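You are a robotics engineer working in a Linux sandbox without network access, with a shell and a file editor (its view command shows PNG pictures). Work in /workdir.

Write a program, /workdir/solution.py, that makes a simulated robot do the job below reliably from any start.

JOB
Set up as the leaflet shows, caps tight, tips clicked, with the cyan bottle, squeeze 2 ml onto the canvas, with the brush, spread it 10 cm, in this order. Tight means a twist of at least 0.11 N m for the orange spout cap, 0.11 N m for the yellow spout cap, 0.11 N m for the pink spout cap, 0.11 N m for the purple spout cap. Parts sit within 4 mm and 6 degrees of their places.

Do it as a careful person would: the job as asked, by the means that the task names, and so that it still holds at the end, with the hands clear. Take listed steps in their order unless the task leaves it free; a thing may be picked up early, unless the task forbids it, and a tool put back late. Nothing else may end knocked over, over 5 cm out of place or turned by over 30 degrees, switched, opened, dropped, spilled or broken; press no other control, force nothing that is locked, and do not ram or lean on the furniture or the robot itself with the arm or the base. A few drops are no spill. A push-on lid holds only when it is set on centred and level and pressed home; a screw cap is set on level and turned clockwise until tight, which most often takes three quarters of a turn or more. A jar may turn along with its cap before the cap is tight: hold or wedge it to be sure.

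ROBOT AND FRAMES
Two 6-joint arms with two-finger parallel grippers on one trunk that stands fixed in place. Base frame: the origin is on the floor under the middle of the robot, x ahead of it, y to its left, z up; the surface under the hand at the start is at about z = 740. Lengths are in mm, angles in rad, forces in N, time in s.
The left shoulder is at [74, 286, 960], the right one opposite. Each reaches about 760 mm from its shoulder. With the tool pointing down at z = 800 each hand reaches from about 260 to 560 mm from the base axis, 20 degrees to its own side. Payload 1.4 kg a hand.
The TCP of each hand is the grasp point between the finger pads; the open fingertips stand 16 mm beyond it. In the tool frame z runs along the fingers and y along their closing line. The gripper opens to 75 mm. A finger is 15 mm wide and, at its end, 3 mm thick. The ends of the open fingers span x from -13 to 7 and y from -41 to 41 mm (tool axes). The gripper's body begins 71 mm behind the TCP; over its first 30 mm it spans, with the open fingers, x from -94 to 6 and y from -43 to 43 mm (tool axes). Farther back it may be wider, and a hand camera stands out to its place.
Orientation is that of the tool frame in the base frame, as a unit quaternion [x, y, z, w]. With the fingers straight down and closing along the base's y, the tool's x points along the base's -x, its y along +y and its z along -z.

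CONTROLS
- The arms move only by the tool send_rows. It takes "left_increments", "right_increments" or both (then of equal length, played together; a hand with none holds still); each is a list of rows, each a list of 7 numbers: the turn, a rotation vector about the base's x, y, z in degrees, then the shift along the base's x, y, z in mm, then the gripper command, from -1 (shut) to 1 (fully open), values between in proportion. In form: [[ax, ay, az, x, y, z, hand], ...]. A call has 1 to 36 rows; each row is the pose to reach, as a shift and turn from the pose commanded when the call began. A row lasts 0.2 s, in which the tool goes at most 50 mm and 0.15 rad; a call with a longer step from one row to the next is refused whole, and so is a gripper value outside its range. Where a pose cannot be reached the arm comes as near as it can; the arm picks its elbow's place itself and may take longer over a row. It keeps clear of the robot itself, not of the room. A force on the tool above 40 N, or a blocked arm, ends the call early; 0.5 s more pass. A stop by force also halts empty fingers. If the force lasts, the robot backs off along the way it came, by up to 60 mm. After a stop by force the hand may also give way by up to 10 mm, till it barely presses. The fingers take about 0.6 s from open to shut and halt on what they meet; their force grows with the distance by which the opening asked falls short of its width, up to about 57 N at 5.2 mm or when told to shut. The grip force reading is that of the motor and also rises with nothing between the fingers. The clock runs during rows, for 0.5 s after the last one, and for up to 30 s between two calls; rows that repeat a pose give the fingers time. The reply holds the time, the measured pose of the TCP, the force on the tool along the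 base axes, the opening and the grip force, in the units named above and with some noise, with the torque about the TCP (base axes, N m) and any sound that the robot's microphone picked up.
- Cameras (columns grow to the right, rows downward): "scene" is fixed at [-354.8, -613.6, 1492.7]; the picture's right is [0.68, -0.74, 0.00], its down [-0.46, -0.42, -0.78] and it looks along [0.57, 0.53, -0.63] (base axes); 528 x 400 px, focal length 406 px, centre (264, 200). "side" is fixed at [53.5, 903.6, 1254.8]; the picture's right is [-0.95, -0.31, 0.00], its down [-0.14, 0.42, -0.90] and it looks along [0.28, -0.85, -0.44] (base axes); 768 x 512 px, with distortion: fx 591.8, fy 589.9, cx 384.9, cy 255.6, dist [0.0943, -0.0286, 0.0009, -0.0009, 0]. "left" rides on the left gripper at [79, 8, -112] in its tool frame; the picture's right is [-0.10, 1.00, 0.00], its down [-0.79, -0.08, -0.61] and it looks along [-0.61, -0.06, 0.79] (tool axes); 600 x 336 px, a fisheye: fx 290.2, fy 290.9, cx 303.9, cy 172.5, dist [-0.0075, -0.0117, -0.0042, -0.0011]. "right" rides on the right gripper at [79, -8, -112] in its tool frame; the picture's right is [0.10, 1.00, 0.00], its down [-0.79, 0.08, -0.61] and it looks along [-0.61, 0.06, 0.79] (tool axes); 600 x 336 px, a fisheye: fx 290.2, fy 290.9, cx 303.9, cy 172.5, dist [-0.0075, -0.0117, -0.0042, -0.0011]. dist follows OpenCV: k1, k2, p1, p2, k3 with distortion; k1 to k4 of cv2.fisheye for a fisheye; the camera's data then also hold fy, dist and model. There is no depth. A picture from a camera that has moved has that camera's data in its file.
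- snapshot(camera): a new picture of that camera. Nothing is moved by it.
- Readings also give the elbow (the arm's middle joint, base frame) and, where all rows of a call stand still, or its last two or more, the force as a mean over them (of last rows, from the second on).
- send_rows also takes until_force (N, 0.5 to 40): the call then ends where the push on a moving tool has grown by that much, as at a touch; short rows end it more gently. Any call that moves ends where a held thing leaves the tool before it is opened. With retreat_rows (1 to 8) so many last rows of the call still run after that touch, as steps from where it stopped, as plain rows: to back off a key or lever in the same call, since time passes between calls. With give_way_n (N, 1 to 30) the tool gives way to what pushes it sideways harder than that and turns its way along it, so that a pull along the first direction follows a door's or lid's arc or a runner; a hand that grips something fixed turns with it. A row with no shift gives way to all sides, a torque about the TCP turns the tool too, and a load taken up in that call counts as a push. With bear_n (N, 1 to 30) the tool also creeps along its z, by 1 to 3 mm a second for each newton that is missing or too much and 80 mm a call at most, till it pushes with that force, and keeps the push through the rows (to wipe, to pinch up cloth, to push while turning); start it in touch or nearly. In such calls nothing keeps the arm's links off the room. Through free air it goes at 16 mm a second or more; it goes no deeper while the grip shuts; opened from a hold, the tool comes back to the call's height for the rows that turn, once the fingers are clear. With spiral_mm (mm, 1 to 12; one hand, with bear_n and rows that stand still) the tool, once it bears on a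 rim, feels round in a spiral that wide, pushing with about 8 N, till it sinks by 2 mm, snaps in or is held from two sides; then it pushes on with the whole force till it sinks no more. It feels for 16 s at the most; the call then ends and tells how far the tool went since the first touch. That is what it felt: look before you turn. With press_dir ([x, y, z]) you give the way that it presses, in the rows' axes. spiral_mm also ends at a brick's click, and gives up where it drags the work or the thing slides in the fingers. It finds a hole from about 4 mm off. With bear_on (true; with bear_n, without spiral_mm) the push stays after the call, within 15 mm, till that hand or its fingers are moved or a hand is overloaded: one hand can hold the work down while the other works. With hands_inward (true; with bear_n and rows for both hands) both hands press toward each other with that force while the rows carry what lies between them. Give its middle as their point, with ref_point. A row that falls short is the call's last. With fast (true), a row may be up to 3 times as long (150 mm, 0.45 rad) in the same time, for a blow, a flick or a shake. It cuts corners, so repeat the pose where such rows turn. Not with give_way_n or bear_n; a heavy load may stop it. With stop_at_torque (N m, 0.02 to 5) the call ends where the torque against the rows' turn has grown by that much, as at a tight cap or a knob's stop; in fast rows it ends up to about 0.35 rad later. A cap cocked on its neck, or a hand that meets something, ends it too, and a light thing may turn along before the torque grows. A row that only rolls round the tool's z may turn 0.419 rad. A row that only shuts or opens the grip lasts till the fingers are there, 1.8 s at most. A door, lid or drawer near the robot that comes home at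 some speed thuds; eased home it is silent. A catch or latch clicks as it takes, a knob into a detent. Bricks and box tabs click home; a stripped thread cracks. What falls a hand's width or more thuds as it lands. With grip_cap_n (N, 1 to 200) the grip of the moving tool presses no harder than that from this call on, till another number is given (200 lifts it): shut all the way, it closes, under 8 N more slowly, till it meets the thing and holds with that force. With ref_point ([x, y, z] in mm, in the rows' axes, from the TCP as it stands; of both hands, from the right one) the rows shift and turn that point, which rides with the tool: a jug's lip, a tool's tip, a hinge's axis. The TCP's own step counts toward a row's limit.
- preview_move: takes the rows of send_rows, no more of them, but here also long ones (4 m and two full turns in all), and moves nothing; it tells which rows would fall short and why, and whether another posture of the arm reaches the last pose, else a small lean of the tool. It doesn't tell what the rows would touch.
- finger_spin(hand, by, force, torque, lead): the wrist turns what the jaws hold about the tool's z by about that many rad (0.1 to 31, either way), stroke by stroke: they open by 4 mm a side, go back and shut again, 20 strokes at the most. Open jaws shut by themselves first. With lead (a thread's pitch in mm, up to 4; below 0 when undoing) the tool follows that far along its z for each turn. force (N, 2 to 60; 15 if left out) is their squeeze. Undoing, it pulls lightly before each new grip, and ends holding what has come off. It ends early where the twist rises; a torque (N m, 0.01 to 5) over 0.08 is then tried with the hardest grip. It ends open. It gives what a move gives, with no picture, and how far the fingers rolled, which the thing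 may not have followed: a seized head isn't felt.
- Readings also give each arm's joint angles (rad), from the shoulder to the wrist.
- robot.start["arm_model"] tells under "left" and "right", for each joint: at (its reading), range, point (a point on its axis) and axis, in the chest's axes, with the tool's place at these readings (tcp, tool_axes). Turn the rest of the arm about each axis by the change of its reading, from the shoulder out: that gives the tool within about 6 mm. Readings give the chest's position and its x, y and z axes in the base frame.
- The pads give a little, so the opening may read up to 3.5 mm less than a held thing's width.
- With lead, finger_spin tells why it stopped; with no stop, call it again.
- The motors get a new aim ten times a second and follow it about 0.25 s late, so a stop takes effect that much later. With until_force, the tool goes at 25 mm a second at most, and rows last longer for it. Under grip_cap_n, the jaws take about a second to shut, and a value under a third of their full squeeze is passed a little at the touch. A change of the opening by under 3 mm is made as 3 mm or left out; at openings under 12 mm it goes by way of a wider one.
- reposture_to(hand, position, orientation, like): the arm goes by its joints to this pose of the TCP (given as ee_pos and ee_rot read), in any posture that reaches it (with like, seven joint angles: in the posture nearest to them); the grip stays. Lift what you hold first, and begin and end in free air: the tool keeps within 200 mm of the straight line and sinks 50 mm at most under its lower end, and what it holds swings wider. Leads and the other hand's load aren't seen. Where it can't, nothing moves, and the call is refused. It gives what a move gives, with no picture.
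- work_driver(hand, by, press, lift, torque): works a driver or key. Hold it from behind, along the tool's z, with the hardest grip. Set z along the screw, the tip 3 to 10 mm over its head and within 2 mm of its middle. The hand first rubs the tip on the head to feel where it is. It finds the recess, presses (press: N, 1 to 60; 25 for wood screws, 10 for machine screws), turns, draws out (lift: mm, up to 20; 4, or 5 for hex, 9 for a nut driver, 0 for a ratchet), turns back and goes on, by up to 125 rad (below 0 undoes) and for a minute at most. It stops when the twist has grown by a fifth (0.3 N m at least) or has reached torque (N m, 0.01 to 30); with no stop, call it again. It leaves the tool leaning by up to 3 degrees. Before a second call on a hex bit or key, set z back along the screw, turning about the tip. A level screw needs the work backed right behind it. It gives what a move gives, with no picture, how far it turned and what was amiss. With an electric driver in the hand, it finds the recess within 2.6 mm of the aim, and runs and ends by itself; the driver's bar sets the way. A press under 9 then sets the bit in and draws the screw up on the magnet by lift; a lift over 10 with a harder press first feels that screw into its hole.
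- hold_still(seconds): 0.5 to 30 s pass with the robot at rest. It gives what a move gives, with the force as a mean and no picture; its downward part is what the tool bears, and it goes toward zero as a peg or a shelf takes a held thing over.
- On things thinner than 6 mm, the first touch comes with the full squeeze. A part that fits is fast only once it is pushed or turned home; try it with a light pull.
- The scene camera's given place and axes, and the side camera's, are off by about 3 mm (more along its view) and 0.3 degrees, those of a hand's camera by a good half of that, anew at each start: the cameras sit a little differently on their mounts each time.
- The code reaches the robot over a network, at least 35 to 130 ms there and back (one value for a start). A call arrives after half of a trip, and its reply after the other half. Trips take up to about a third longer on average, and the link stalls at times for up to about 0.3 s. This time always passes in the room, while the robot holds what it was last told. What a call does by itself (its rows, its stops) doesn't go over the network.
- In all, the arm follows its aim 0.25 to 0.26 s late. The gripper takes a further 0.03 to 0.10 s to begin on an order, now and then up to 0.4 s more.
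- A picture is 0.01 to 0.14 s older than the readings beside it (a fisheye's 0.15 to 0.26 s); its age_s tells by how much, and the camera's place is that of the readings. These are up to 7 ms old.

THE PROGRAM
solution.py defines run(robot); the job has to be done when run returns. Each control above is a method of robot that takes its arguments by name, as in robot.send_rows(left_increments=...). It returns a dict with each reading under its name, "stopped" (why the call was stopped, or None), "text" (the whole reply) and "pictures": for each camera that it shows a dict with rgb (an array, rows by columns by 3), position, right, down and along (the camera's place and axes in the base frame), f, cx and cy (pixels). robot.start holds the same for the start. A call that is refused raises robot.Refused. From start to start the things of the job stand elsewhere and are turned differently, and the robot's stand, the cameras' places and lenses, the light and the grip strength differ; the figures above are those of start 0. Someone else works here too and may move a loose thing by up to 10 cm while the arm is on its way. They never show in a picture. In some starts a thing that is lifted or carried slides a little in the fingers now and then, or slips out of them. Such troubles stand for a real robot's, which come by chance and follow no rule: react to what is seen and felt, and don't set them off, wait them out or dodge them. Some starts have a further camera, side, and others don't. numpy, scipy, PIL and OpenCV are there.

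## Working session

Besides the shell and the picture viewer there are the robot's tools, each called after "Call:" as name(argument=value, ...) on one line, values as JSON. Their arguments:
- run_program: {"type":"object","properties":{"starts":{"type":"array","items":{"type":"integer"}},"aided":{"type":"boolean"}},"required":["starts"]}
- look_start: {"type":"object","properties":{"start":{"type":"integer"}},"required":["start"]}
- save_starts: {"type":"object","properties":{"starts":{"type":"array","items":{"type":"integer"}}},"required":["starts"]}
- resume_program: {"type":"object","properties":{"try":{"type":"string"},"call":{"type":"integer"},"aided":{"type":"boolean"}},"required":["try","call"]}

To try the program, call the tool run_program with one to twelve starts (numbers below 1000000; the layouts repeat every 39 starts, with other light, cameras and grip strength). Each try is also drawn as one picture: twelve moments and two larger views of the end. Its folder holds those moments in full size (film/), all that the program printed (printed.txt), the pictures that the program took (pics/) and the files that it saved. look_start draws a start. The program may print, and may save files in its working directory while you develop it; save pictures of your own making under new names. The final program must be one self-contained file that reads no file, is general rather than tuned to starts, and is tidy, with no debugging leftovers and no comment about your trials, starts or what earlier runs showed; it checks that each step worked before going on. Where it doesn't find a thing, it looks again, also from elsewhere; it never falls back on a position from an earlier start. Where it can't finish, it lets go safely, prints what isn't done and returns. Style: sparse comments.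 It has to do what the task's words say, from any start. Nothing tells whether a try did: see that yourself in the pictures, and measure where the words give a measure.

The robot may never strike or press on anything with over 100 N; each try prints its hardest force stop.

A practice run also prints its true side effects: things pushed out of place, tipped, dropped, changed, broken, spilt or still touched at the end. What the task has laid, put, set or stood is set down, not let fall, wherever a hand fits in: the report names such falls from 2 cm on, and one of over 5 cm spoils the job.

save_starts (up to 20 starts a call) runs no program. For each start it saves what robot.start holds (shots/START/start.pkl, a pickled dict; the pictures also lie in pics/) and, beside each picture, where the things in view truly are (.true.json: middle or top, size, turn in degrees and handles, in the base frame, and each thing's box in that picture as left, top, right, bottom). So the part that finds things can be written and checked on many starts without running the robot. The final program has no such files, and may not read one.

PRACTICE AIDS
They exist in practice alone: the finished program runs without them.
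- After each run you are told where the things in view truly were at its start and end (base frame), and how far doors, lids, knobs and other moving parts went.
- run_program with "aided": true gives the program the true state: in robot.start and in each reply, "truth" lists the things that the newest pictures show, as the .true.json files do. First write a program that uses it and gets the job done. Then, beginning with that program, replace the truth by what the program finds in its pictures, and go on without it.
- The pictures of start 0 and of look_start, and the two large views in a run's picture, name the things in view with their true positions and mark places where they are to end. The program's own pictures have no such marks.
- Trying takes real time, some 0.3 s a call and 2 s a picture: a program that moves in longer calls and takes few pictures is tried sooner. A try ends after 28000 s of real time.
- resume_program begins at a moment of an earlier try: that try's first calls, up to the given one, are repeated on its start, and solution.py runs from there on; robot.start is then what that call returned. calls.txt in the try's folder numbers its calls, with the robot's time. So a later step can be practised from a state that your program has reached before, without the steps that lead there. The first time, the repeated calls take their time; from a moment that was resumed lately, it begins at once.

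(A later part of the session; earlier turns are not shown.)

```bash
cd /workdir/w; cat src/f_hands.py
```

```text
# ---------------------------------------------------------------- picking up and setting down

TILTS = np.array([-16, -8, 0, 8, 16, 24, 31, 37, 42, 46, 50, 55, 60, 66, 72]) * DEG
RISE = 32.0
CANT = 5 * DEG


def holds_of(thing):
    """Tool poses in a thing's frame, one for each tilt that suits it."""
    steep = TILTS[TILTS > 40 * DEG]
    tilts = {"squeeze bottle": steep[1:], "brush": TILTS[:-3]}.get(thing.kind, TILTS) if thing.upright else np.r_[-steep, steep]
    height = thing.grip.height + 5.5 * (np.abs(np.sin(tilts)) + np.cos(tilts))
    holds = hand_pose(np.outer(height, (0, 0, 1)), 0.0, tilts) @ shift(0, 0, -11)
    return shift(-8) @ np.vstack([holds, turn("z", np.pi) @ holds]) if thing.kind == "brush" else holds


def spins_of(thing):
    return turn("z", np.arange(thing.fold) * 2 * np.pi / thing.fold)


def clear_of(thing, tool, share=1.0):
    """Where the open hand comes from and goes back to: above the thing, or behind it if it is taken from the side."""
    if thing.kind in ("squeeze bottle", "canvas"):
        return tool @ shift(0, 0, -48 * share)
    return shift(0, 0, RISE * share) @ tool


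def canted(angle):
    """Tips a riser onto its front left foot, or with a negative angle onto the right one."""
    angle = np.asarray(angle, float)[..., None]
    corner = np.where(angle < 0, (22.3, -22.3, 0), (22.3, 22.3, 0))
    return swung(np.eye(4), corner, np.cross((0, 0, 1), corner) * np.abs(angle) / norm(corner)[..., None])


class Site:
    """Where a thing is to go: a pose on a carrier, entered from above by some depth. If keyed, its heading counts."""

    def __init__(self, carrier, local, depth=0.0, keyed=False):
        self.carrier, self.local, self.depth, self.keyed = carrier, local, depth, keyed

    @property
    def pose(self):
        return self.local if self.carrier is None else self.carrier.pose @ self.local


class Hands(World):
    """Takes things from place to place."""

    # Planning

    def rate_way(self, arm, tools, gap, without, load=False):
        """The cost of going through tool poses; their first axis runs along the way."""
        q = arm.motors(tools)
        room = joint_room(q).min(0)
        good, cost = room > 0.0, np.full(room.shape, np.inf)
        if good.any():
            clearance = self.clearance(arm, q[:, good].reshape(-1, 6), gap, without, load, False)
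            cost[good] = (crowding(clearance.reshape(len(q), -1).min(0) - 1) + (0.12 / (room[good] + 0.02)) ** 2
                          + 0.25 * (q[0, good, 4:] ** 2).sum(-1))
        return cost

    def rate(self, arm, thing, site, holds):
        """The cost of working on a thing at a site, for each hold and each spin of the thing."""
        poses = site.pose @ spins_of(thing)
        tools = poses @ holds[:, None]
        way = [tools, clear_of(thing, tools, 0.7), shift(0, 0, RISE + site.depth) @ tools]
        if thing.kind == "riser" and site.depth:
            way.append(shift(0, 0, 12) @ poses @ canted(CANT) @ holds[:, None])
        return self.rate_way(arm, np.array(way), thing.grip.width + 14, (thing,)) + (np.pi - lean(tools)) ** 2

    def spots(self, thing, count):
        """Free places on the table that both arms can reach."""
        places = apply(self.tray.pose, grid(np.arange(-170, 130, 30), np.arange(-390, 391, 30), [TABLE]))
        free = np.min([other.distance(places + (0, 0, height)) for other in self.solids(thing) + self.room for height in (8, 50)], 0)
        reach = np.max([norm(places[:, :2] - foot[:2, 3]) for foot in FEET.values()], 0)
        cost = crowding((free - 28) / 3) + (reach / 480) ** 6
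        chosen = []
        while len(chosen) < count and np.isfinite(cost.min()):
            chosen.append(places[cost.argmin()])
            cost[norm(places - chosen[-1]) < 55] = np.inf
        return chosen

    def leg(self, thing, start, end):
        """The best way for one arm to take a thing from site to site: (cost, arm, hold)."""
        holds, best = holds_of(thing), (np.inf, None, None)
        for arm in self.arms:
            there = self.rate(arm, thing, end, holds)
            if there.min() < best[0]:
                cost = self.rate(arm, thing, start, holds) + np.minimum(there, there.min(1)[:, None] + 15 * end.keyed)
                tilt, spin = np.unravel_index(cost.argmin(), cost.shape)
                if cost.min() < best[0]:
                    best = cost.min(), arm, spins_of(thing)[spin] @ holds[tilt]
        return best

    def plan(self, thing, site):
        """The next move of a thing toward its site, straight or by way of a stop: (cost, arm, hold, site)."""
        start = Site(None, thing.pose)
        best = *self.leg(thing, start, site), site
        for place in self.spots(thing, 5) if best[0] > 10 else ():
            for angle in (0, 30, 60) if thing.fold == 4 else (0,):
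                stop = Site(None, shift(*place) @ turn("z", angle * DEG))
                cost, arm, hold = self.leg(thing, start, stop)
                if cost + 6 < best[0]:
                    cost += 6 + self.leg(thing, stop, site)[0]
                    best = (cost, arm, hold, stop) if cost < best[0] else best
        DEV.note("plan", thing.name, best[0], best[1] and best[1].side, "direct" if best[3] is site else best[3].pose[:2, 3], best[1] and 180 - lean(best[2]) / DEG)  # dev
        return best

    # Measuring

    def in_hand(self, arm, slide, swing):
        """The doubt of a held thing, which can slide and swing between the pads."""
        axes = np.kron(np.eye(2), arm.pose[:3, :3]) @ lever(arm.held.local[:3, 3] - (0, 0, 11))
        return axes @ spread((slide, 0.7, slide), (0.3, swing, 0.3)) @ axes.T

    def stack(self, thing):
        """The doubts of a thing in the rack and of those under it, the lowest first."""
        if thing is None or thing is self.tray:
            return {}
        own = spread((1.2, 1.2, 0.3), (0.1, 0.1, 0.01)) if thing.carrier is self.tray else spread(0.2, (0.2, 0.2, 0.01))
        return {**self.stack(thing.carrier), thing: own}

    def views_of(self, arm, watched):
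        return self.look_both(arm) if watched else [self.look(arm)]

    def slid(self, arm, views):
        """The held thing's pose if the views plainly show that it has slid down between the pads, else None."""
        thing, others, across = arm.held, self.standing(), arm.pose[:3, 1]
        down, drops = across * across[2] - (0, 0, 1), np.arange(-2, 16.0)
        poses = shift(*np.outer(down / norm(down), drops)) @ thing.pose
        own = copy.copy(views[-1])
        own.pose = arm.pose @ self.calibration.mount(arm.side)
        total, count = np.sum([[contrast(view, outline(view, thing, pose, others), pose, 2.5) for pose in poses]
                               for view in views[:-1] + [own]], 0).T
        scores = total / (count + 3)
        DEV.note("  slid?", thing.name, drops[scores.argmax()], scores.max(), scores.max() - scores[drops <= 2].max(), "SLID" * int(scores.max() > max(0.4, scores[drops <= 2].max() + 0.08)))  # dev
        return poses[scores.argmax()] if scores.max() > max(0.4, scores[drops <= 2].max() + 0.08) else None

    def measure(self, arm, carrier, watched, slide=1.2, swing=0.5):
        """Measures how the held thing lies in the hand, which is about as it was taken unless it has slid."""
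        thing, views = arm.held, self.views_of(arm, watched)
        thing.local = arm.grasp
        pose = self.slid(arm, views)
        if pose is not None:
            thing.put(pose, arm)
            slide, swing = max(slide, 2.5), max(swing, 1.5)
        self.gauge({**self.stack(carrier), thing: self.in_hand(arm, slide, swing)}, views)
        if slide > 2:
            arm.grasp = thing.local
        DEV.note("measured", thing.name, likeness(thing, thing.pose, views, self.standing()), thing.pose[:3, 3], "lean", lean(thing.pose) / DEG, DEV.true(thing))  # dev

    # Acting

    def pick(self, arm, thing, hold):
        width, _, squeeze, weight = thing.grip
        if thing.kind == "riser":
            spin = turn("z", np.arctan2(-hold[0, 1], hold[1, 1]))
            thing.local, hold = thing.local @ spin, inverse(spin) @ hold
        planned = thing.pose
        self.travel(arm, arm.motors(clear_of(thing, planned @ hold)), width + 14)
        view = self.look(arm)
        there = self.refit(thing, view, max(1.5, np.sqrt(thing.doubt[:2, :2].trace())))
        if there is False:
            there = self.refit(thing, view, 8.0, wide=True)
        DEV.draw(self, view, "pick", [thing])  # dev
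        thing.lost = there is False
        step = difference(thing.pose, planned)
        self.review(view)
        if there is False or norm(step[:3]) > 10 or abs(step[5]) > 12 * DEG:
            raise Failed(f"the {thing.name} has been moved")
        tool = thing.pose @ hold
        thing.home = thing.pose if thing.home is None else thing.home
        arm.settle(clear_of(thing, tool, 0.19))
        for _ in range(3):
            arm.wiggle(arm.motors(clear_of(thing, tool, np.array([0.12, 0.05, 0, 0, 0, 0]))), np.linspace(1.6, 0.5, 6))
            miss = difference(tool, arm.pose)[:3]
            DEV.note("at grasp", miss, DEV.true(thing), thing.pose[:3, 3])  # dev
            if norm(miss * (1, 1, 0.6)) < 2 or norm(miss) > 7:
                break
            arm.bias = arm.bias + 0.7 * (arm.goal - arm.q)
        if norm(miss) < 7:
            arm.grip(0, squeeze)
        if abs(arm.gap - width + 1) > 4:
            arm.grip(width + 14)
            arm.glide(clear_of(thing, arm.target))
            thing.lost = True
            raise Failed(f"the fingers missed the {thing.name}")
        offset = (inverse(tool) @ arm.pose)[:3, 3]
        arm.take(thing, shift(-offset[0], 0, -offset[2]) @ inverse(hold))
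        arm.glide(shift(0, 0, RISE) @ arm.target, force=(0, 0, weight))

    def bring(self, arm, site):
        """Carries the held thing above its site; gives the tool's pose as a function of the thing's place there."""
        thing = arm.held
        cost = self.rate(arm, thing, site, inverse(thing.local)[None])[0] + 15 * site.keyed * (np.arange(thing.fold) > 0)
        if np.isinf(cost.min()):
            raise Failed(f"the {thing.name} cannot be brought to its place")
        spin = spins_of(thing)[cost.argmin()]

        def tool(height, x=0.0, y=0.0, cant=0.0):
            return site.pose @ spin @ shift(x, y, height) @ canted(cant) @ inverse(thing.local)

        self.travel(arm, arm.motors(tool(site.depth + 24)))
        return tool

    def line_up(self, arm, site, watched, pose, tolerance):
        """Settles at a pose, which is a function of what has been measured, till the cameras agree."""
        for _ in range(4):
            arm.settle(pose())
            self.measure(arm, site.carrier, watched)
            DEV.note("lined up", difference(arm.pose, pose())[:3])  # dev
            if norm(difference(arm.pose, pose())[:2]) < tolerance:
                break

    def enter(self, arm, site, tool, watched, attempt):
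        """Lowers a round thing lightly into the site, circling after a first attempt; tells whether it went in."""
        self.line_up(arm, site, watched, lambda: tool(site.depth + 6), 1.8)
        radius = (0, 1.8, 3.0, 4.0)[attempt % 4]
        row = np.arange(22 if radius else 12)
        height = np.interp(row, (1, 9), (site.depth + 5, max(site.depth - 12, -3)))
        circle = np.interp(row, (5, 10, 16, 20), (0, 0.6, 1, 0)) * radius * np.exp(0.9j * row)
        arm.wiggle(arm.motors(tool(height, circle.real, circle.imag)), np.interp(row, (0, len(row) - 4, len(row)), (1.2, 1.3, 0.4)))
        DEV.note("entered", attempt, difference(arm.pose, tool(0))[:3])  # dev
        return difference(arm.pose, tool(0))[2] < max(site.depth - 7, site.depth / 2)

    def seat(self, arm, site, tool, watched, attempt):
        """Dips one foot of a riser into the frame, slides it into the corner, eases off each wall and rights it."""
        side = -1 if attempt % 2 and joint_room(arm.motors(tool(12, cant=-CANT))) > 0.02 else 1
        self.line_up(arm, site, watched, lambda: tool(site.depth + 5, -2.5, -2.5 * side, side * CANT), 2.5)
        keys = np.array([(0, 9, -2.5, -2.5, 1), (5, 1, -2.5, -2.5, 1), (10, 0, 3, 4.5, 1), (14, -0.5, -2.5, 4.5, 1), (17, -0.5, 2.5, 4.5, 1),
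                         (21, -1, 2.5, -2, 0.8), (24, -1, 0.5, 1, 0.3), (28, -2, 0, 0, 0)])
        row = np.arange(29)
        height, x, y, cant = (np.interp(row, keys[:, 0], column) for column in keys.T[1:])
        arm.wiggle(arm.motors(tool(height, x, y * side, cant * side * CANT)), np.interp(row, (0, 25, 29), (1.2, 1.3, 0.4)))
        DEV.note("entered", attempt, difference(arm.pose, tool(0))[:3])  # dev
        return difference(arm.pose, tool(0))[2] < site.depth / 2

    def click(self, arm, site, tool, watched, attempt):
        """Sets a push fit on and presses it home; tells whether it snapped."""
        x, y = [(0, 0), (0, 0), (-1.3, 0), (1.3, 0), (0, 1.3), (0, -1.3)][attempt % 6]
        self.line_up(arm, site, watched, lambda: tool(site.depth + 5, x, y), 1.3)
        arm.wiggle(arm.motors(tool(np.linspace(site.depth + 4, site.depth - 0.5, 8), x, y)), np.linspace(1.4, 0.5, 8))
        DEV.note("slipped on", attempt, difference(arm.pose, tool(0, x, y)) * D6)  # dev
        if norm(difference(arm.pose, tool(0, x, y))[:2]) > 2.2:
            return False
        for press in 14, 20:
            shares = np.array([0.04, 0.12, 0.25, 0.4, 0.55, 0.7, 0.85, 1, 1, 0.8, 0.6, 0.4, 0.2, 0])
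            heights = np.interp(np.arange(len(shares)), (1, 7), (site.depth - 0.5, 0)) - press * shares / 8
            arm.play(arm.motors(tool(heights, x, y)), force=np.outer(press * shares, (0, 0, -1)), rest=1)
            miss = difference(arm.pose, tool(0, x, y))
            DEV.note("pressed", press, miss * D6)  # dev
            if "snap" in arm.heard:
                return True
            if miss[2] < 3 or norm(miss[:2]) > 3.5:
                break
        self.measure(arm, site.carrier, watched)
        miss = difference(arm.held.pose, site.pose)
        return miss[2] < 2 and norm(miss[:2]) < 2.5

    def set_down(self, arm, site):
        thing = arm.held
        tool = self.bring(arm, site)
        watched = site.depth > 0 and self.watch(arm, site.pose[:3, 3] + (0, 0, site.depth + 18), (site.carrier,))
        self.measure(arm, site.carrier, watched)
        if site.depth:
            insert = {"riser": self.seat, "tip": self.click}.get(thing.kind, self.enter)
            for attempt in range(8):
                if insert(arm, site, tool, watched, attempt):
                    break
                arm.glide(tool(site.depth + 8))
                if attempt % 2:
                    self.measure(arm, site.carrier, watched, 3.0, 3.0)
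            else:
                raise Failed(f"the {thing.name} does not go into its place")
        else:
            arm.settle(tool(6))
        arm.glide(tool(-3), 5.0, force=(0, 0, -1), rest=1)
        DEV.note("down", difference(arm.pose, tool(0)) * D6)  # dev
        self.calibration.loosen_tray(0.5, 0.1)
        place = site.pose[:3, 3] if site.depth else (*thing.pose[:2, 3], site.pose[2, 3])
        arm.forget(shift(*place) @ turn("z", heading(thing.pose)), site.carrier)
        arm.grip(thing.grip.width + 12)
        arm.glide(clear_of(thing, arm.target), force=np.zeros(3))
        if site.depth:
            self.confirm(thing, site, self.views_of(arm, watched))

    def confirm(self, thing, site, views):
        """Checks that a thing sits in its site; if not, notes where it is and fails."""
        self.gauge({**self.stack(site.carrier), thing: spread((1.5, 1.5, 2.5), (1.5, 1.5, 3 if thing.fold < 5 else 0.01))}, views)
        score, count = likeness(thing, thing.pose, views, self.standing())
        miss = difference(thing.pose, site.pose)
        DEV.note("PLACED", thing.name, score, count, miss[:3], lean(thing.pose) / DEG, DEV.true(thing))  # dev
        seated = norm(miss[:2]) < 3.5 and miss[2] < 3.2
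        thing.put(shift(*thing.pose[:2, 3], site.pose[2, 3] + (0 if seated else miss[2])) @ turn("z", heading(thing.pose)), site.carrier)
        if count >= 10 and score < 0.7 * thing.convincing:
            thing.put(shift(*thing.pose[:2, 3], thing.level))
            thing.lost = True
        if thing.lost or not seated:
            raise Failed(f"the {thing.name} does not sit in its place")

    def set_aside(self, thing):
        """Takes a thing to a free spot; tells whether a hand could."""
        stops = [Site(None, shift(*place) @ turn("z", heading(thing.pose)), keyed=True) for place in self.spots(thing, 4)]
        legs = [(*self.leg(thing, Site(None, thing.pose), stop), stop) for stop in stops]
        _, arm, hold, stop = min(legs, key=lambda leg: leg[0], default=[None] * 4)
        DEV.note("set aside", thing.name, _, arm and arm.side, arm and 180 - lean(hold) / DEG)  # dev
        if arm is not None:
            self.pick(arm, thing, hold)
            self.set_down(arm, stop)
        return arm is not None

    def get_at(self, thing, site):
        """Frees a thing that no hand can take: moves a neighbour aside, or fetches a far cap by its spout."""
        loose = [other for other in self.things if other is not thing and other.carrier is None and other.fold > 1 and not other.lost]
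        for other in sorted(loose, key=lambda other: norm(other.pose[:2, 3] - thing.pose[:2, 3]))[:4]:
            place, other.local = other.local, None
            helps = np.isfinite(self.plan(thing, site)[0])
            other.local = place
            if helps and self.set_aside(other):
                return
        thing.grip = GRIPS["spout" if thing.kind == "cap" else thing.kind]
        if not self.set_aside(thing):
            raise Failed(f"the {thing.name} cannot be reached")

    def move(self, thing, site):
        thing.site = site
        for _ in range(4):
            thing.grip = GRIPS[thing.kind]
            self.locate(thing, 1.0 if thing.kind == "tip" else 2.0)
            _, arm, hold, end = self.plan(thing, site)
            if arm is None:
                self.get_at(thing, site)
                continue
            self.pick(arm, thing, hold)
            self.set_down(arm, end)
            if end is site:
                return
        raise Failed(f"the {thing.name} cannot be brought to its place")

    # Recovering

    def put_away(self, arm):
        """Sets the held thing down where it came from, or else on a free spot."""
        thing = arm.held
        spots = [Site(None, shift(*place)) for place in self.spots(thing, 3) if thing.fold > 1]
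        for site in [Site(None, thing.home, keyed=True)] + spots:
            try:
                return self.set_down(arm, site)
            except Failed:
                if arm.held is None:
                    return

    def tidy(self, thing):
        """Makes sure that a tool stands in its place, and takes it there if it has fallen."""
        for _ in range(3):
            self.locate(thing, 0.0)
            step = difference(thing.pose, thing.home)
            if thing.upright and norm(step[:3]) < 30 and (thing.fold > 1 or norm(step[3:]) < 20 * DEG):
                return
            self.move(thing, Site(None, thing.home, keyed=True))
        raise Failed(f"the {thing.name} is not in its place")

    def back_off(self, arm):
        """Takes the hand up, or else back, if it is close to anything."""
        if self.clearance(arm, arm.q[None], arm.gap)[0] < 12:
            if arm.held is None:
                arm.grip(arm.gap + 12)
            poses = nudged(arm.pose, np.c_[np.outer((0, 0.5, 1), -30 * arm.pose[:3, 2]) + (0, 0, 40), np.zeros((3, 3))])
            reachable = poses[joint_room(arm.motors(poses)) > 0]
            if len(reachable):
                arm.glide(reachable[0], force=np.zeros(3))

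    def recover(self):
        """Leaves both hands empty and clear of the things, as far as that can be done."""
        for arm in self.arms:
            with contextlib.suppress(Failed):
                self.back_off(arm)
                if arm.held is not None:
                    self.put_away(arm)

    def insist(self, step, *arguments):
        """Repeats a step that went wrong, after getting the hands free."""
        for remaining in reversed(range(5)):
            try:
                return step(*arguments)
            except Failed as trouble:
                DEV.note("TROUBLE", trouble)  # dev
                self.recover()
                if not remaining or any(arm.held for arm in self.arms):
                    raise

    def withdraw(self):
        """Lowers what a hand still holds till it touches, lets it go, and parks both hands."""
        for arm in self.arms:
            with contextlib.suppress(Failed):
                if arm.held is not None:
                    height = apply(arm.held.pose, arm.held.points)[:, 2].min() - TABLE
                    arm.glide(shift(0, 0, -height - 5) @ arm.target, 5.0, until_force=8)
                    arm.forget(arm.held.pose)
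                    self.back_off(arm)
                self.travel(arm, PARKED[arm.side])
```

```bash
cd /workdir/w; cat src/g_job.py src/h_paint.py
```

```text
# ---------------------------------------------------------------- the job

CAP_START, CAP_SEAT, PITCH = 103.3, 97.3, 3.0
CANVAS_LEVEL = MAT + 60.5


def canvas_holds():
    """Level tool poses in the canvas's frame that pinch its edge."""
    edges = [(side * 60, y, 90 + side * 90) for y in np.arange(-112, 113, 16) for side in (1, -1)]
    edges += [(x, side * 122, -90 * side) for x in np.arange(-48, 49, 8) for side in (1, -1)]
    x, y, azimuth, roll = np.array([(x, y, azimuth + swing, roll) for x, y, azimuth in edges
                                    for swing in range(-55, 56, 5) for roll in (90, -90)]).T
    return hand_pose(np.c_[x, y, np.full(len(x), 8.6)], azimuth * DEG, np.pi / 2) @ turn("z", roll * DEG)


def dipped(tool, angle, pivot=None):
    """Points a level tool downward by an angle, about the middle of its pads or another pivot."""
    pivot = apply(tool, (0, 0, 8))[..., 0, :] if pivot is None else pivot
    return swung(tool, pivot, np.cross((0, 0, 1), tool[..., :3, 2]) * np.asarray(angle)[..., None])


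class Job(Hands):
    canvas_dip = 0.0

    def place_riser(self, k):
        site = Site(self.tray, shift(*FRAMES[k], MAT), 5.0)
        waiting = self.risers[k:]
        waiting.sort(key=lambda riser: -1 if riser.site else np.inf if riser.lost else self.leg(riser, Site(None, riser.pose), site)[0])
        self.risers[k:] = waiting
        self.move(waiting[0], site)

    def least_dip(self, arm, pose, holds):
        """For each hold on the canvas, how far the hand must point downward to reach it, and at what further cost."""
        dips, costs = np.full((2, len(holds)), np.inf)
        for dip in np.array([0, 3, 5, 7, 10, 13, 16, 20, 24, 28]) * DEG:
            left = np.isinf(dips)
            tools = dipped(pose @ holds[left], dip)
            cost = self.rate_way(arm, np.array([tools, clear_of(self.canvas, tools), shift(0, 0, 35) @ tools]), 36, (self.canvas,))
            dips[left], costs[left] = np.where(cost < 9, dip, np.inf), cost
        return dips, costs

    def place_canvas(self, tolerance=2.6):
        canvas, arm, allowance = self.canvas, self.arms[0], np.zeros(2)
        canvas.site = Site(self.tray, shift(0, 0, CANVAS_LEVEL))
        if canvas.carrier is self.tray:
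            self.check_canvas()
        else:
            self.locate(canvas, 0.0)
        for attempt in range(5):
            if canvas.carrier is self.tray and self.canvas_miss() < min(tolerance + 0.2 * attempt, 3.6):
                return
            self.take_canvas(arm)
            self.lay_canvas(arm, allowance)
            allowance = np.clip(allowance - 0.7 * canvas.local[:2, 3], -8, 8)
        if self.canvas_miss() > 3.6:
            raise Failed("the canvas does not lie in its place")

    def canvas_miss(self):
        return max(norm(self.canvas.local[:2, 3]), abs(heading(self.canvas.local)) / DEG)

    def take_canvas(self, arm):
        canvas, holds = self.canvas, canvas_holds()
        body = np.vstack([HAND_BALLS, np.r_[MOUNTS[arm.side][:3, 3], 18]])
        holds = holds[(canvas.distance(apply(holds, body[:, :3]), np.eye(4)) - body[:, 3]).min(1) > 10]
        end_dips, end_costs = self.least_dip(arm, self.tray.pose @ shift(0, 0, CANVAS_LEVEL), holds)
        holds, end_dips, end_costs = (rows[np.isfinite(end_dips)] for rows in (holds, end_dips, end_costs))
        dips, costs = self.least_dip(arm, canvas.pose, holds)
        costs += end_costs + (dips / (6 * DEG)) ** 2 + end_dips / DEG
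        if not np.isfinite(costs).any():
            raise Failed("the canvas cannot be reached")
        hold, dip, self.canvas_dip = (rows[costs.argmin()] for rows in (holds, dips, end_dips))
        DEV.note("canvas hold", hold[:2, 3], np.arctan2(hold[1, 2], hold[0, 2]) / DEG, hold[2, 1], dip / DEG, self.canvas_dip / DEG, costs.min())  # dev

        canvas.home = planned = canvas.pose
        tool = dipped(planned @ hold, dip)
        self.travel(arm, arm.motors(clear_of(canvas, tool)), 44)
        DEV.draw(self, self.look(arm), "canvas pick", [canvas])  # dev
        arm.settle(clear_of(canvas, tool, 0.6))
        arm.wiggle(arm.motors(tool @ shift(0, 0, np.linspace(-24, 0, 8))), np.linspace(1.3, 0.6, 8))
        DEV.note("at grasp", difference(tool, arm.pose) * D6)  # dev
        arm.grip(0, canvas.grip.squeeze)
        DEV.note("gripped", difference(tool, arm.pose) * D6)  # dev
        if abs(arm.gap - canvas.grip.width + 1) > 4:
            arm.grip(44)
            arm.glide(clear_of(canvas, arm.target), 8.0)
            raise Failed("the fingers missed the canvas")
        arm.take(canvas, inverse(hold))
        sunk = planned[2, 3] - apply(arm.target @ canvas.local, canvas.points)[:, 2].min()
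        arm.glide(shift(0, 0, sunk + 25) @ arm.target, force=(0, 0, canvas.grip.weight))

    def slid(self, arm, views):
        """Unlike the small things, the canvas can also swing far between the pads."""
        if arm.held is not self.canvas:
            return super().slid(arm, views)
        canvas, others = self.canvas, self.standing()
        near = fit_thing(canvas, canvas.pose, self.in_hand(arm, 3.0, 3.0), views, others)[0]
        far = track(canvas, self.in_hand(arm, 5.0, 7.0), views, others)[0]
        return far if likeness(canvas, far, views, others)[0] > likeness(canvas, near, views, others)[0] + 0.12 else None

    def lay_canvas(self, arm, allowance):
        """Sets the far edge of the canvas on the risers and lets the near one down."""
        canvas, dip = self.canvas, self.canvas_dip

        def level():
            """A canvas that is let down from a slant slides a little away from the hand."""
            tool = self.tray.pose @ shift(*allowance, CANVAS_LEVEL) @ inverse(canvas.local)
            return shift(*tool[:2, 2] * -9 * dip) @ tool

        corners = apply(self.tray.pose, grid((-58, 58), (-121, 121), [CANVAS_LEVEL]))
        pivot = corners[(corners @ level()[:3, 2]).argmax()]

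        def slanted(height):
            return shift(0, 0, height) @ dipped(level(), dip, pivot)

        self.travel(arm, arm.motors(slanted(30)))
        self.watch(arm, apply(canvas.pose, canvas.middle)[0], (), False)
        self.measure(arm, self.tray, True, 3.0, 3.0)
        for _ in range(3):
            arm.settle(slanted(8))
            self.measure(arm, self.tray, True, 1.5, 1.0)
            DEV.note("canvas miss", difference(arm.pose, slanted(8)) * D6)  # dev
            if norm(difference(arm.pose, slanted(8))[:2]) < 1.5:
                break
        arm.wiggle(arm.motors(slanted(np.linspace(7, -2, 7))), np.linspace(1.2, 0.6, 7))
        DEV.note("touched", difference(arm.pose, slanted(0)) * D6)  # dev
        DEV.draw(self, self.look(self.other(arm)), "touched", [canvas])  # dev
        share = np.linspace(0, 1, 11)[1:]
        tools = dipped(dipped(level(), dip * (1 - share), pivot), dip * share)
        arm.forget(self.tray.pose @ shift(0, 0, CANVAS_LEVEL), self.tray)
        canvas.level = CANVAS_LEVEL
        arm.play(arm.motors(tools), np.interp(share, (0, 0.3, 0.6, 1), (13, 21, 27, 36)), np.zeros(3), rest=1)
        DEV.draw(self, self.look(self.other(arm)), "lowered", [canvas])  # dev
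        arm.glide(clear_of(canvas, arm.target), 8.0)
        self.check_canvas(self.look(self.other(arm)))

    def check_canvas(self, view=None):
        """Measures where the canvas lies on the risers; gives the view."""
        canvas = self.canvas
        view = view or self.look_at(apply(canvas.pose, canvas.middle)[0], (canvas,), CANVAS_LEVEL + 160)
        if view is None or not self.refit(canvas, view, 15.0, wide=True):
            canvas.put(canvas.pose)
            canvas.lost = True
            raise Failed("the canvas is not on the risers")
        self.gauge({canvas: spread((3, 3, 0.5), (0.3, 0.3, 2))}, [view])
        canvas.local = shift(*canvas.local[:2, 3], CANVAS_LEVEL) @ turn("z", heading(canvas.local))
        DEV.note("PLACED canvas", difference(canvas.local, shift(0, 0, CANVAS_LEVEL)) * D6, DEV.true(canvas), self.tray.pose[:2, 3])  # dev
        return view

    def put_away(self, arm):
        if arm.held is self.canvas:
            self.lay_canvas(arm, np.zeros(2))
        else:
            super().put_away(arm)

    def place_bottle(self, k):
        self.move(self.bottles[k], Site(self.tray, shift(*HOLES[k], MAT), RACK_TOP - MAT))

    def sweep(self, cap):
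        """The best arm and hold for turning a cap, and the angles between which the hand can swing about it."""
        holds, best = holds_of(cap), (-np.inf,)
        seat = Site(cap.carrier, shift(0, 0, CAP_SEAT), -12)
        for arm in self.arms:
            # A hand that presses sinks at the back, so its camera needs room above the canvas.
            cameras = (seat.pose @ spins_of(cap) @ holds[:, None] @ MOUNTS[arm.side])[..., :3, 3]
            usable = (self.rate(arm, cap, seat, holds) < 9) & (self.canvas.distance(cameras) > 32)
            for hold, tilt, free in zip(holds, TILTS, usable):
                for first in np.flatnonzero(free & ~np.roll(free, 1)):
                    span = 10 * (np.roll(free, -first).argmin() - 1)
                    merit = np.log(min(span, 170) + 1) - 1.5 * tilt ** 2
                    if merit > best[0]:
                        best = merit, arm, hold, 10 * first * DEG, (10 * first + span) * DEG
        if len(best) < 2 or best[3] == best[4]:
            raise Failed(f"the {cap.name} cannot be turned")
        DEV.note("sweep", best[1].side, 180 - lean(best[2]) / DEG, best[3] / DEG, best[4] / DEG)  # dev
        return best[1:]

    def cap_height(self, arm, cap):
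        self.gauge({**self.stack(cap.carrier), cap: spread((0.3, 0.3, 2.5), (0.5, 0.5, 0.01))}, [self.look(arm)])
        cap.local = shift(0, 0, cap.local[2, 3])
        DEV.note("cap height", cap.local[2, 3])  # dev
        return cap.local[2, 3]

    def stroke(self, arm, tool, start, end, press, hard):
        """Grips the cap, turns it while pressing the bottle down so that it stays, lets go and swings back."""
        count = int(np.ceil(abs(end - start) / 0.12))
        if hard:
            angles, loads = np.linspace(start, end, 9), np.interp(np.arange(9), (0, 2, 6), (0, 0.5, 1))
        else:
            angles, loads = np.r_[start, start, np.linspace(start, end, count + 1)], np.r_[0, 0.6, np.ones(count + 1)]
        back = end + (start - end) * ramp(abs(end - start), 0.13)
        easing = np.array([0.7, 0.35, 0] if hard else [0.4, 0])
        openings = np.r_[np.zeros(len(angles) + len(easing) + 1), np.full(len(back) + 1, 45)]
        angles, loads = np.r_[angles, np.full(len(easing) + 2, end), back], press * np.r_[loads, easing, np.zeros(len(back) + 2)]
        if not arm.play(arm.motors(tool(angles, -loads / 6)), openings, np.outer(loads, (0, 0, -1)), grip_cap_n=200):
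            arm.grip(45)
            arm.glide(tool(end, 12))
            arm.glide(tool(start, 12), 24.0)
            arm.settle(tool(start, 1))

    def screw(self, k):
        cap = self.caps[k]
        if cap.carrier is not self.bottles[k] or cap.lost:
            self.set_cap(k)
        arm, hold, low, high = self.sweep(cap)
        base = cap.carrier.pose

        def tool(angle, height=0.0):
            return shift(*cap.pose[:3, 3]) @ shift(0, 0, height) @ turn("z", heading(base) + angle) @ hold

        self.travel(arm, arm.motors(tool(high, 24)), 45)
        self.look(arm)
        arm.settle(tool(high, 1))
        for _ in range(4):
            above = self.cap_height(arm, cap) - CAP_SEAT
            angle = np.clip(above + 0.7, 0.3, 4.0) / PITCH * 2 * np.pi
            count = int(np.ceil(angle / (high - low)))
            for _ in range(count):
                self.stroke(arm, tool, high, high - angle / count, 8, False)
                cap.local = shift(0, 0, max(cap.local[2, 3] - PITCH * angle / count / (2 * np.pi), CAP_SEAT))
            self.calibration.loosen_tray(1.0, 0.2)
            if above < 3.3:
                break
        DEV.truth(self, cap)  # dev
        middle, half = (low + high) / 2, min((high - low) / 2, 22 * DEG)
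        arm.play(arm.motors(tool(np.linspace(high, middle + half, 2 + int((high - middle - half) / 0.12)))))
        give = norm(difference(*links(arm.goal + np.array([arm.windup(arm.goal, np.array([0, 0, -1.0])), np.zeros(6)]))[-1])[:3])
        DEV.note("give", give)  # dev
        for _ in range(3):
            self.stroke(arm, tool, middle + half, middle - half, min(22, 195 / give), True)
            DEV.truth(self, cap)  # dev
        above = self.cap_height(arm, cap) - CAP_SEAT
        arm.glide(tool(middle + half, RISE))
        if above > 1.3:
            raise Failed(f"the {cap.name} does not go down its thread")
        cap.local = shift(0, 0, CAP_SEAT)

    def set_cap(self, k):
        self.move(self.caps[k], Site(self.bottles[k], shift(0, 0, CAP_START), 110 - CAP_START))

    def fit_tip(self, k):
        self.move(self.tips[k], Site(self.caps[k], shift(0, 0, 29.5), 10.5))

    def place_cup(self):
        self.move(self.cup, Site(self.tray, shift(*HOLES[4], MAT), RACK_TOP - MAT))


# ---------------------------------------------------------------- painting

NOZZLE, DRAWN_BACK, BRISTLES = shift(0, 0, -158), shift(0, 0, -50), shift(-122, 0, -2)
CANVAS_TOP = CANVAS_LEVEL + 17.6
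DOSE, STROKE, OVERRUN = 2.0, 100.0, 18.0
CELL = 0.5


def paint_patch(view, surface, halves, place, hiders):
    """The cells of a level surface that the patch of cyan paint nearest to a place on it covers."""
    xs, ys = (np.arange(-half, half, CELL) for half in halves)
    cells = grid(xs, ys, [1.0]).reshape(len(xs), len(ys), 3)
    pixels = view.project(apply(surface, cells))
    shown = view.sample(view.clear * (1 - view.silhouette([hull for thing in hiders for hull in thing.hulls()], 3)), pixels, False) > 0
    labels, count = ndimage.label(ndimage.binary_opening((view.sample(view.layer("teal"), pixels) > 0.5) & shown, iterations=3))
    if count == 0:
        return np.zeros((0, 3))
    nearness = np.exp(-(norm(cells[..., :2] - place[:2]) / 25) ** 2)
    patch = labels == 1 + ndimage.sum(nearness, labels, np.arange(count) + 1).argmax()
    around = ndimage.binary_dilation(patch, iterations=8) & shown
    red = view.sample(view.layer("colour")[..., 0].copy(), pixels)
    edge = (np.median(red[patch]) + np.median(red[ndimage.binary_dilation(around, iterations=4) & ~around])) / 2
    patch = ndimage.binary_fill_holes(around & (red < edge) | ndimage.binary_erosion(patch, iterations=3))
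    DEV.patch(view, pixels, patch)  # dev
    return cells[patch]


def volume_of(cells):
    """The ml in a round blob, by the widest circle in it; this paint stands thicker as it grows wider."""
    if len(cells) < 20:
        return 0.0
    index = np.round((cells[:, :2] - cells[:, :2].min(0)) / CELL).astype(int) + 1
    mask = np.zeros(index.max(0) + 2, bool)
    mask[tuple(index.T)] = True
    radius = ndimage.distance_transform_edt(mask).max() * CELL
    DEV.note("blob diameter", 2 * radius, 2 * np.sqrt(len(cells) / np.pi) * CELL)  # dev
    return 1.6e-3 * (np.pi * radius ** 2) ** 1.15


class Painter(Job):
    spot, way, volume, reach = None, None, 0.0, 0.0

    def plan_squeeze(self, place):
        """The best way to hold the cyan bottle's nozzle over a place: (cost, arm, hold, the bottle's pose there)."""
        azimuth, dip, spin = grid(np.arange(0, 360, 15), (17, 24, 32), np.arange(0, 360, 15)).T * DEG
        poses = shift(*place + (0, 0, 36)) @ turn("z", azimuth) @ turn("y", np.pi / 2 + dip) @ turn("z", spin) @ NOZZLE
        arm, holds, best = self.nearest(self.cyan.pose[:3, 3]), holds_of(self.cyan), (np.inf,)
        for hold, costs in zip(holds, self.rate(arm, self.cyan, Site(None, self.cyan.pose), holds)):
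            way = np.array([poses @ hold, poses @ DRAWN_BACK @ hold])
            there = self.rate_way(arm, way, 45, (self.cyan,)) + 60 * dip ** 2
            if costs.min() + there.min() < best[0]:
                best = costs.min() + there.min(), arm, spins_of(self.cyan)[costs.argmin()] @ hold, poses[there.argmin()]
        return best

    def plan_stroke(self, start, end):
        """The best way to drag the bristles from start to end: (cost, arm, hold, the brush's slant)."""
        azimuth, pitch = grid(np.arange(0, 360, 12), (22, 30, 40)).T * DEG
        slants = turn("z", azimuth) @ turn("y", pitch) @ BRISTLES
        trailing = np.c_[np.cos(azimuth), np.sin(azimuth)] @ (start - end)[:2] / norm(start - end)
        way = shift(*np.array([start, (start + end) / 2, end, start + (0, 0, 30), end + (0, 0, 30)]).T)[:, None] @ slants
        holds, best = holds_of(self.brush), (np.inf,)
        for arm in self.arms:
            for hold, cost in zip(holds, self.rate(arm, self.brush, Site(None, self.brush.pose), holds)[:, 0]):
                if cost < best[0]:
                    there = self.rate_way(arm, way @ hold, 18, (self.brush,)) + (np.pi - lean(slants @ hold)) ** 2
                    there += np.where(trailing > -0.1, 8 * (1 - trailing) ** 2, np.inf) + 6 * (pitch - 35 * DEG) ** 2
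                    if cost + there.min() < best[0]:
                        best = cost + there.min(), arm, hold, slants[there.argmin()]
        return best

    def plan_painting(self):
        """Where on the canvas the paint is to go, and which way it is to be spread."""
        options = []
        for side in 1, -1:
            ends = np.array([(-15, side * 55, 17.6), (-15, side * (55 - STROKE - OVERRUN), 17.6)])
            start, end = apply(self.canvas.pose, ends)
            a, b = self.plan_squeeze(start), self.plan_stroke(start, end)
            DEV.note("painting", side, a[0], b[0], *([b[1].side, 180 - lean(b[2]) / DEG, heading(b[3]) / DEG, lean(b[3]) / DEG, 180 - lean(b[3] @ b[2]) / DEG] if len(b) > 1 else []))  # dev
            options.append((a[0] + b[0], ends[0], np.array([0.0, -side, 0.0])))
        return min(options, key=lambda option: option[0])[1:]

    def paint_cells(self, view, hiders):
        return paint_patch(view, self.canvas.pose @ shift(0, 0, 17.6), (60, 123), self.spot, hiders)

    def pulse(self, arm, squeeze):
        jog = np.outer((1, -1, 1, -1, 0), (0, 0, 0, 0, 0.006, 0))
        arm.send(np.r_[arm.aim + jog[0], 0][None], grip_cap_n=squeeze)
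        arm.send(np.c_[arm.aim - jog[0] + jog[1:], np.zeros(4)], grip_cap_n=self.cyan.grip.squeeze)

    def squeeze_paint(self):
        cyan = self.cyan
        if self.volume >= DOSE:
            return
        self.locate(cyan)
        if cyan.home is not None:
            self.tidy(cyan)
        if self.spot is None:
            self.spot, self.way = self.plan_painting()
        place = apply(self.canvas.pose, self.spot)[0]
        cost, *plan = self.plan_squeeze(place)
        if np.isinf(cost):
            raise Failed("the cyan bottle cannot be brought over the canvas")
        arm, hold, pose = plan
        self.pick(arm, cyan, hold)
        self.measure(arm, None, False)
        DEV.dose_test(self, arm)  # dev
        self.travel(arm, arm.motors(pose @ inverse(cyan.local)))
        self.watch(arm, place, (self.canvas,), False, 22.0)
        self.measure(arm, None, False)
        squeeze = 12.0
        for _ in range(16):
            arm.glide(pose @ inverse(cyan.local))
            self.pulse(arm, squeeze)
            arm.glide(pose @ DRAWN_BACK @ inverse(cyan.local))
            cells = self.paint_cells(self.look(self.other(arm)), [cyan, arm.fingers()])
            gain, self.volume = volume_of(cells) - self.volume, volume_of(cells)
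            DEV.note("DOSE", squeeze, "volume", self.volume, cells.mean(0) if len(cells) else "")  # dev
            if self.volume >= DOSE:
                self.spot = np.r_[cells.mean(0)[:2], 17.6]
                return self.put_away(arm)
            squeeze += 1.5 * (gain < 0.05)
        raise Failed("too little paint comes out")

    def spread_paint(self):
        brush = self.brush
        self.locate(brush, 2.0)
        start, end = apply(self.canvas.pose, [self.spot - 15 * self.way, self.spot + (STROKE + OVERRUN) * self.way])
        cost, *plan = self.plan_stroke(start, end)
        if np.isinf(cost):
            raise Failed("the brush cannot be brought over the canvas")
        arm, hold, slant = plan
        self.pick(arm, brush, hold)

        def tool(share, height):
            return shift(0, 0, height) @ shift(*(start + np.multiply.outer(share, end - start)).T) @ slant @ inverse(brush.local)

        for depth in 3, 5:
            self.travel(arm, arm.motors(tool(0, 30)))
            self.measure(arm, None, self.watch(arm, apply(self.canvas.pose, (0, 0, 18))[0], (self.canvas,), False))
            arm.settle(tool(0, 10))
            shares = np.r_[np.zeros(4), np.linspace(0, 1, 25)]
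            arm.wiggle(arm.motors(tool(shares, np.interp(np.arange(29), (0, 3), (7, -depth)))), np.full(29, 1.0))
            DEV.both(self, arm, "stroked", [brush])  # dev
            arm.glide(tool(1, 30))
        self.put_away(arm)
        cells = self.paint_cells(self.check_canvas(), [each.fingers() for each in self.arms])
        self.reach = ((cells - self.spot) @ self.way).max(initial=0.0)
        DEV.note("SMEAR", self.reach)  # dev
        if self.reach < STROKE + 3:
            raise Failed("the paint is not spread far enough")
        if self.canvas_miss() > 3.6:
            self.place_canvas()

    def steps(self):
        """The job's steps in their order, each as (name, method, arguments...)."""
        parts = ("bottle", self.place_bottle), ("cap", self.screw), ("tip", self.fit_tip)
        return [*((f"riser {k + 1}", self.place_riser, k) for k in range(len(FRAMES))), ("canvas", self.place_canvas),
                *((f"{colour} {part}", step, k) for part, step in parts for k, colour in enumerate(COLOURS)),
                ("drip cup", self.place_cup), ("checking the canvas", self.place_canvas, 3.4),
                ("squeezing the paint", self.squeeze_paint), ("cyan bottle back", self.tidy, self.cyan),
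                ("spreading the paint", self.spread_paint), ("brush back", self.tidy, self.brush)]


def run(robot):
    job = Painter(robot)
    steps = job.steps()
    try:
        job.survey()
        while steps:
            job.insist(*steps[0][1:])
            steps.pop(0)
        print(f"Done: about {job.volume:.1f} ml of paint, spread by {job.reach / 10:.1f} cm.")
    except Failed as trouble:
        print(f"Stopped, as {trouble}. Not done: {', '.join(step[0] for step in steps)}.")
    job.withdraw()
```

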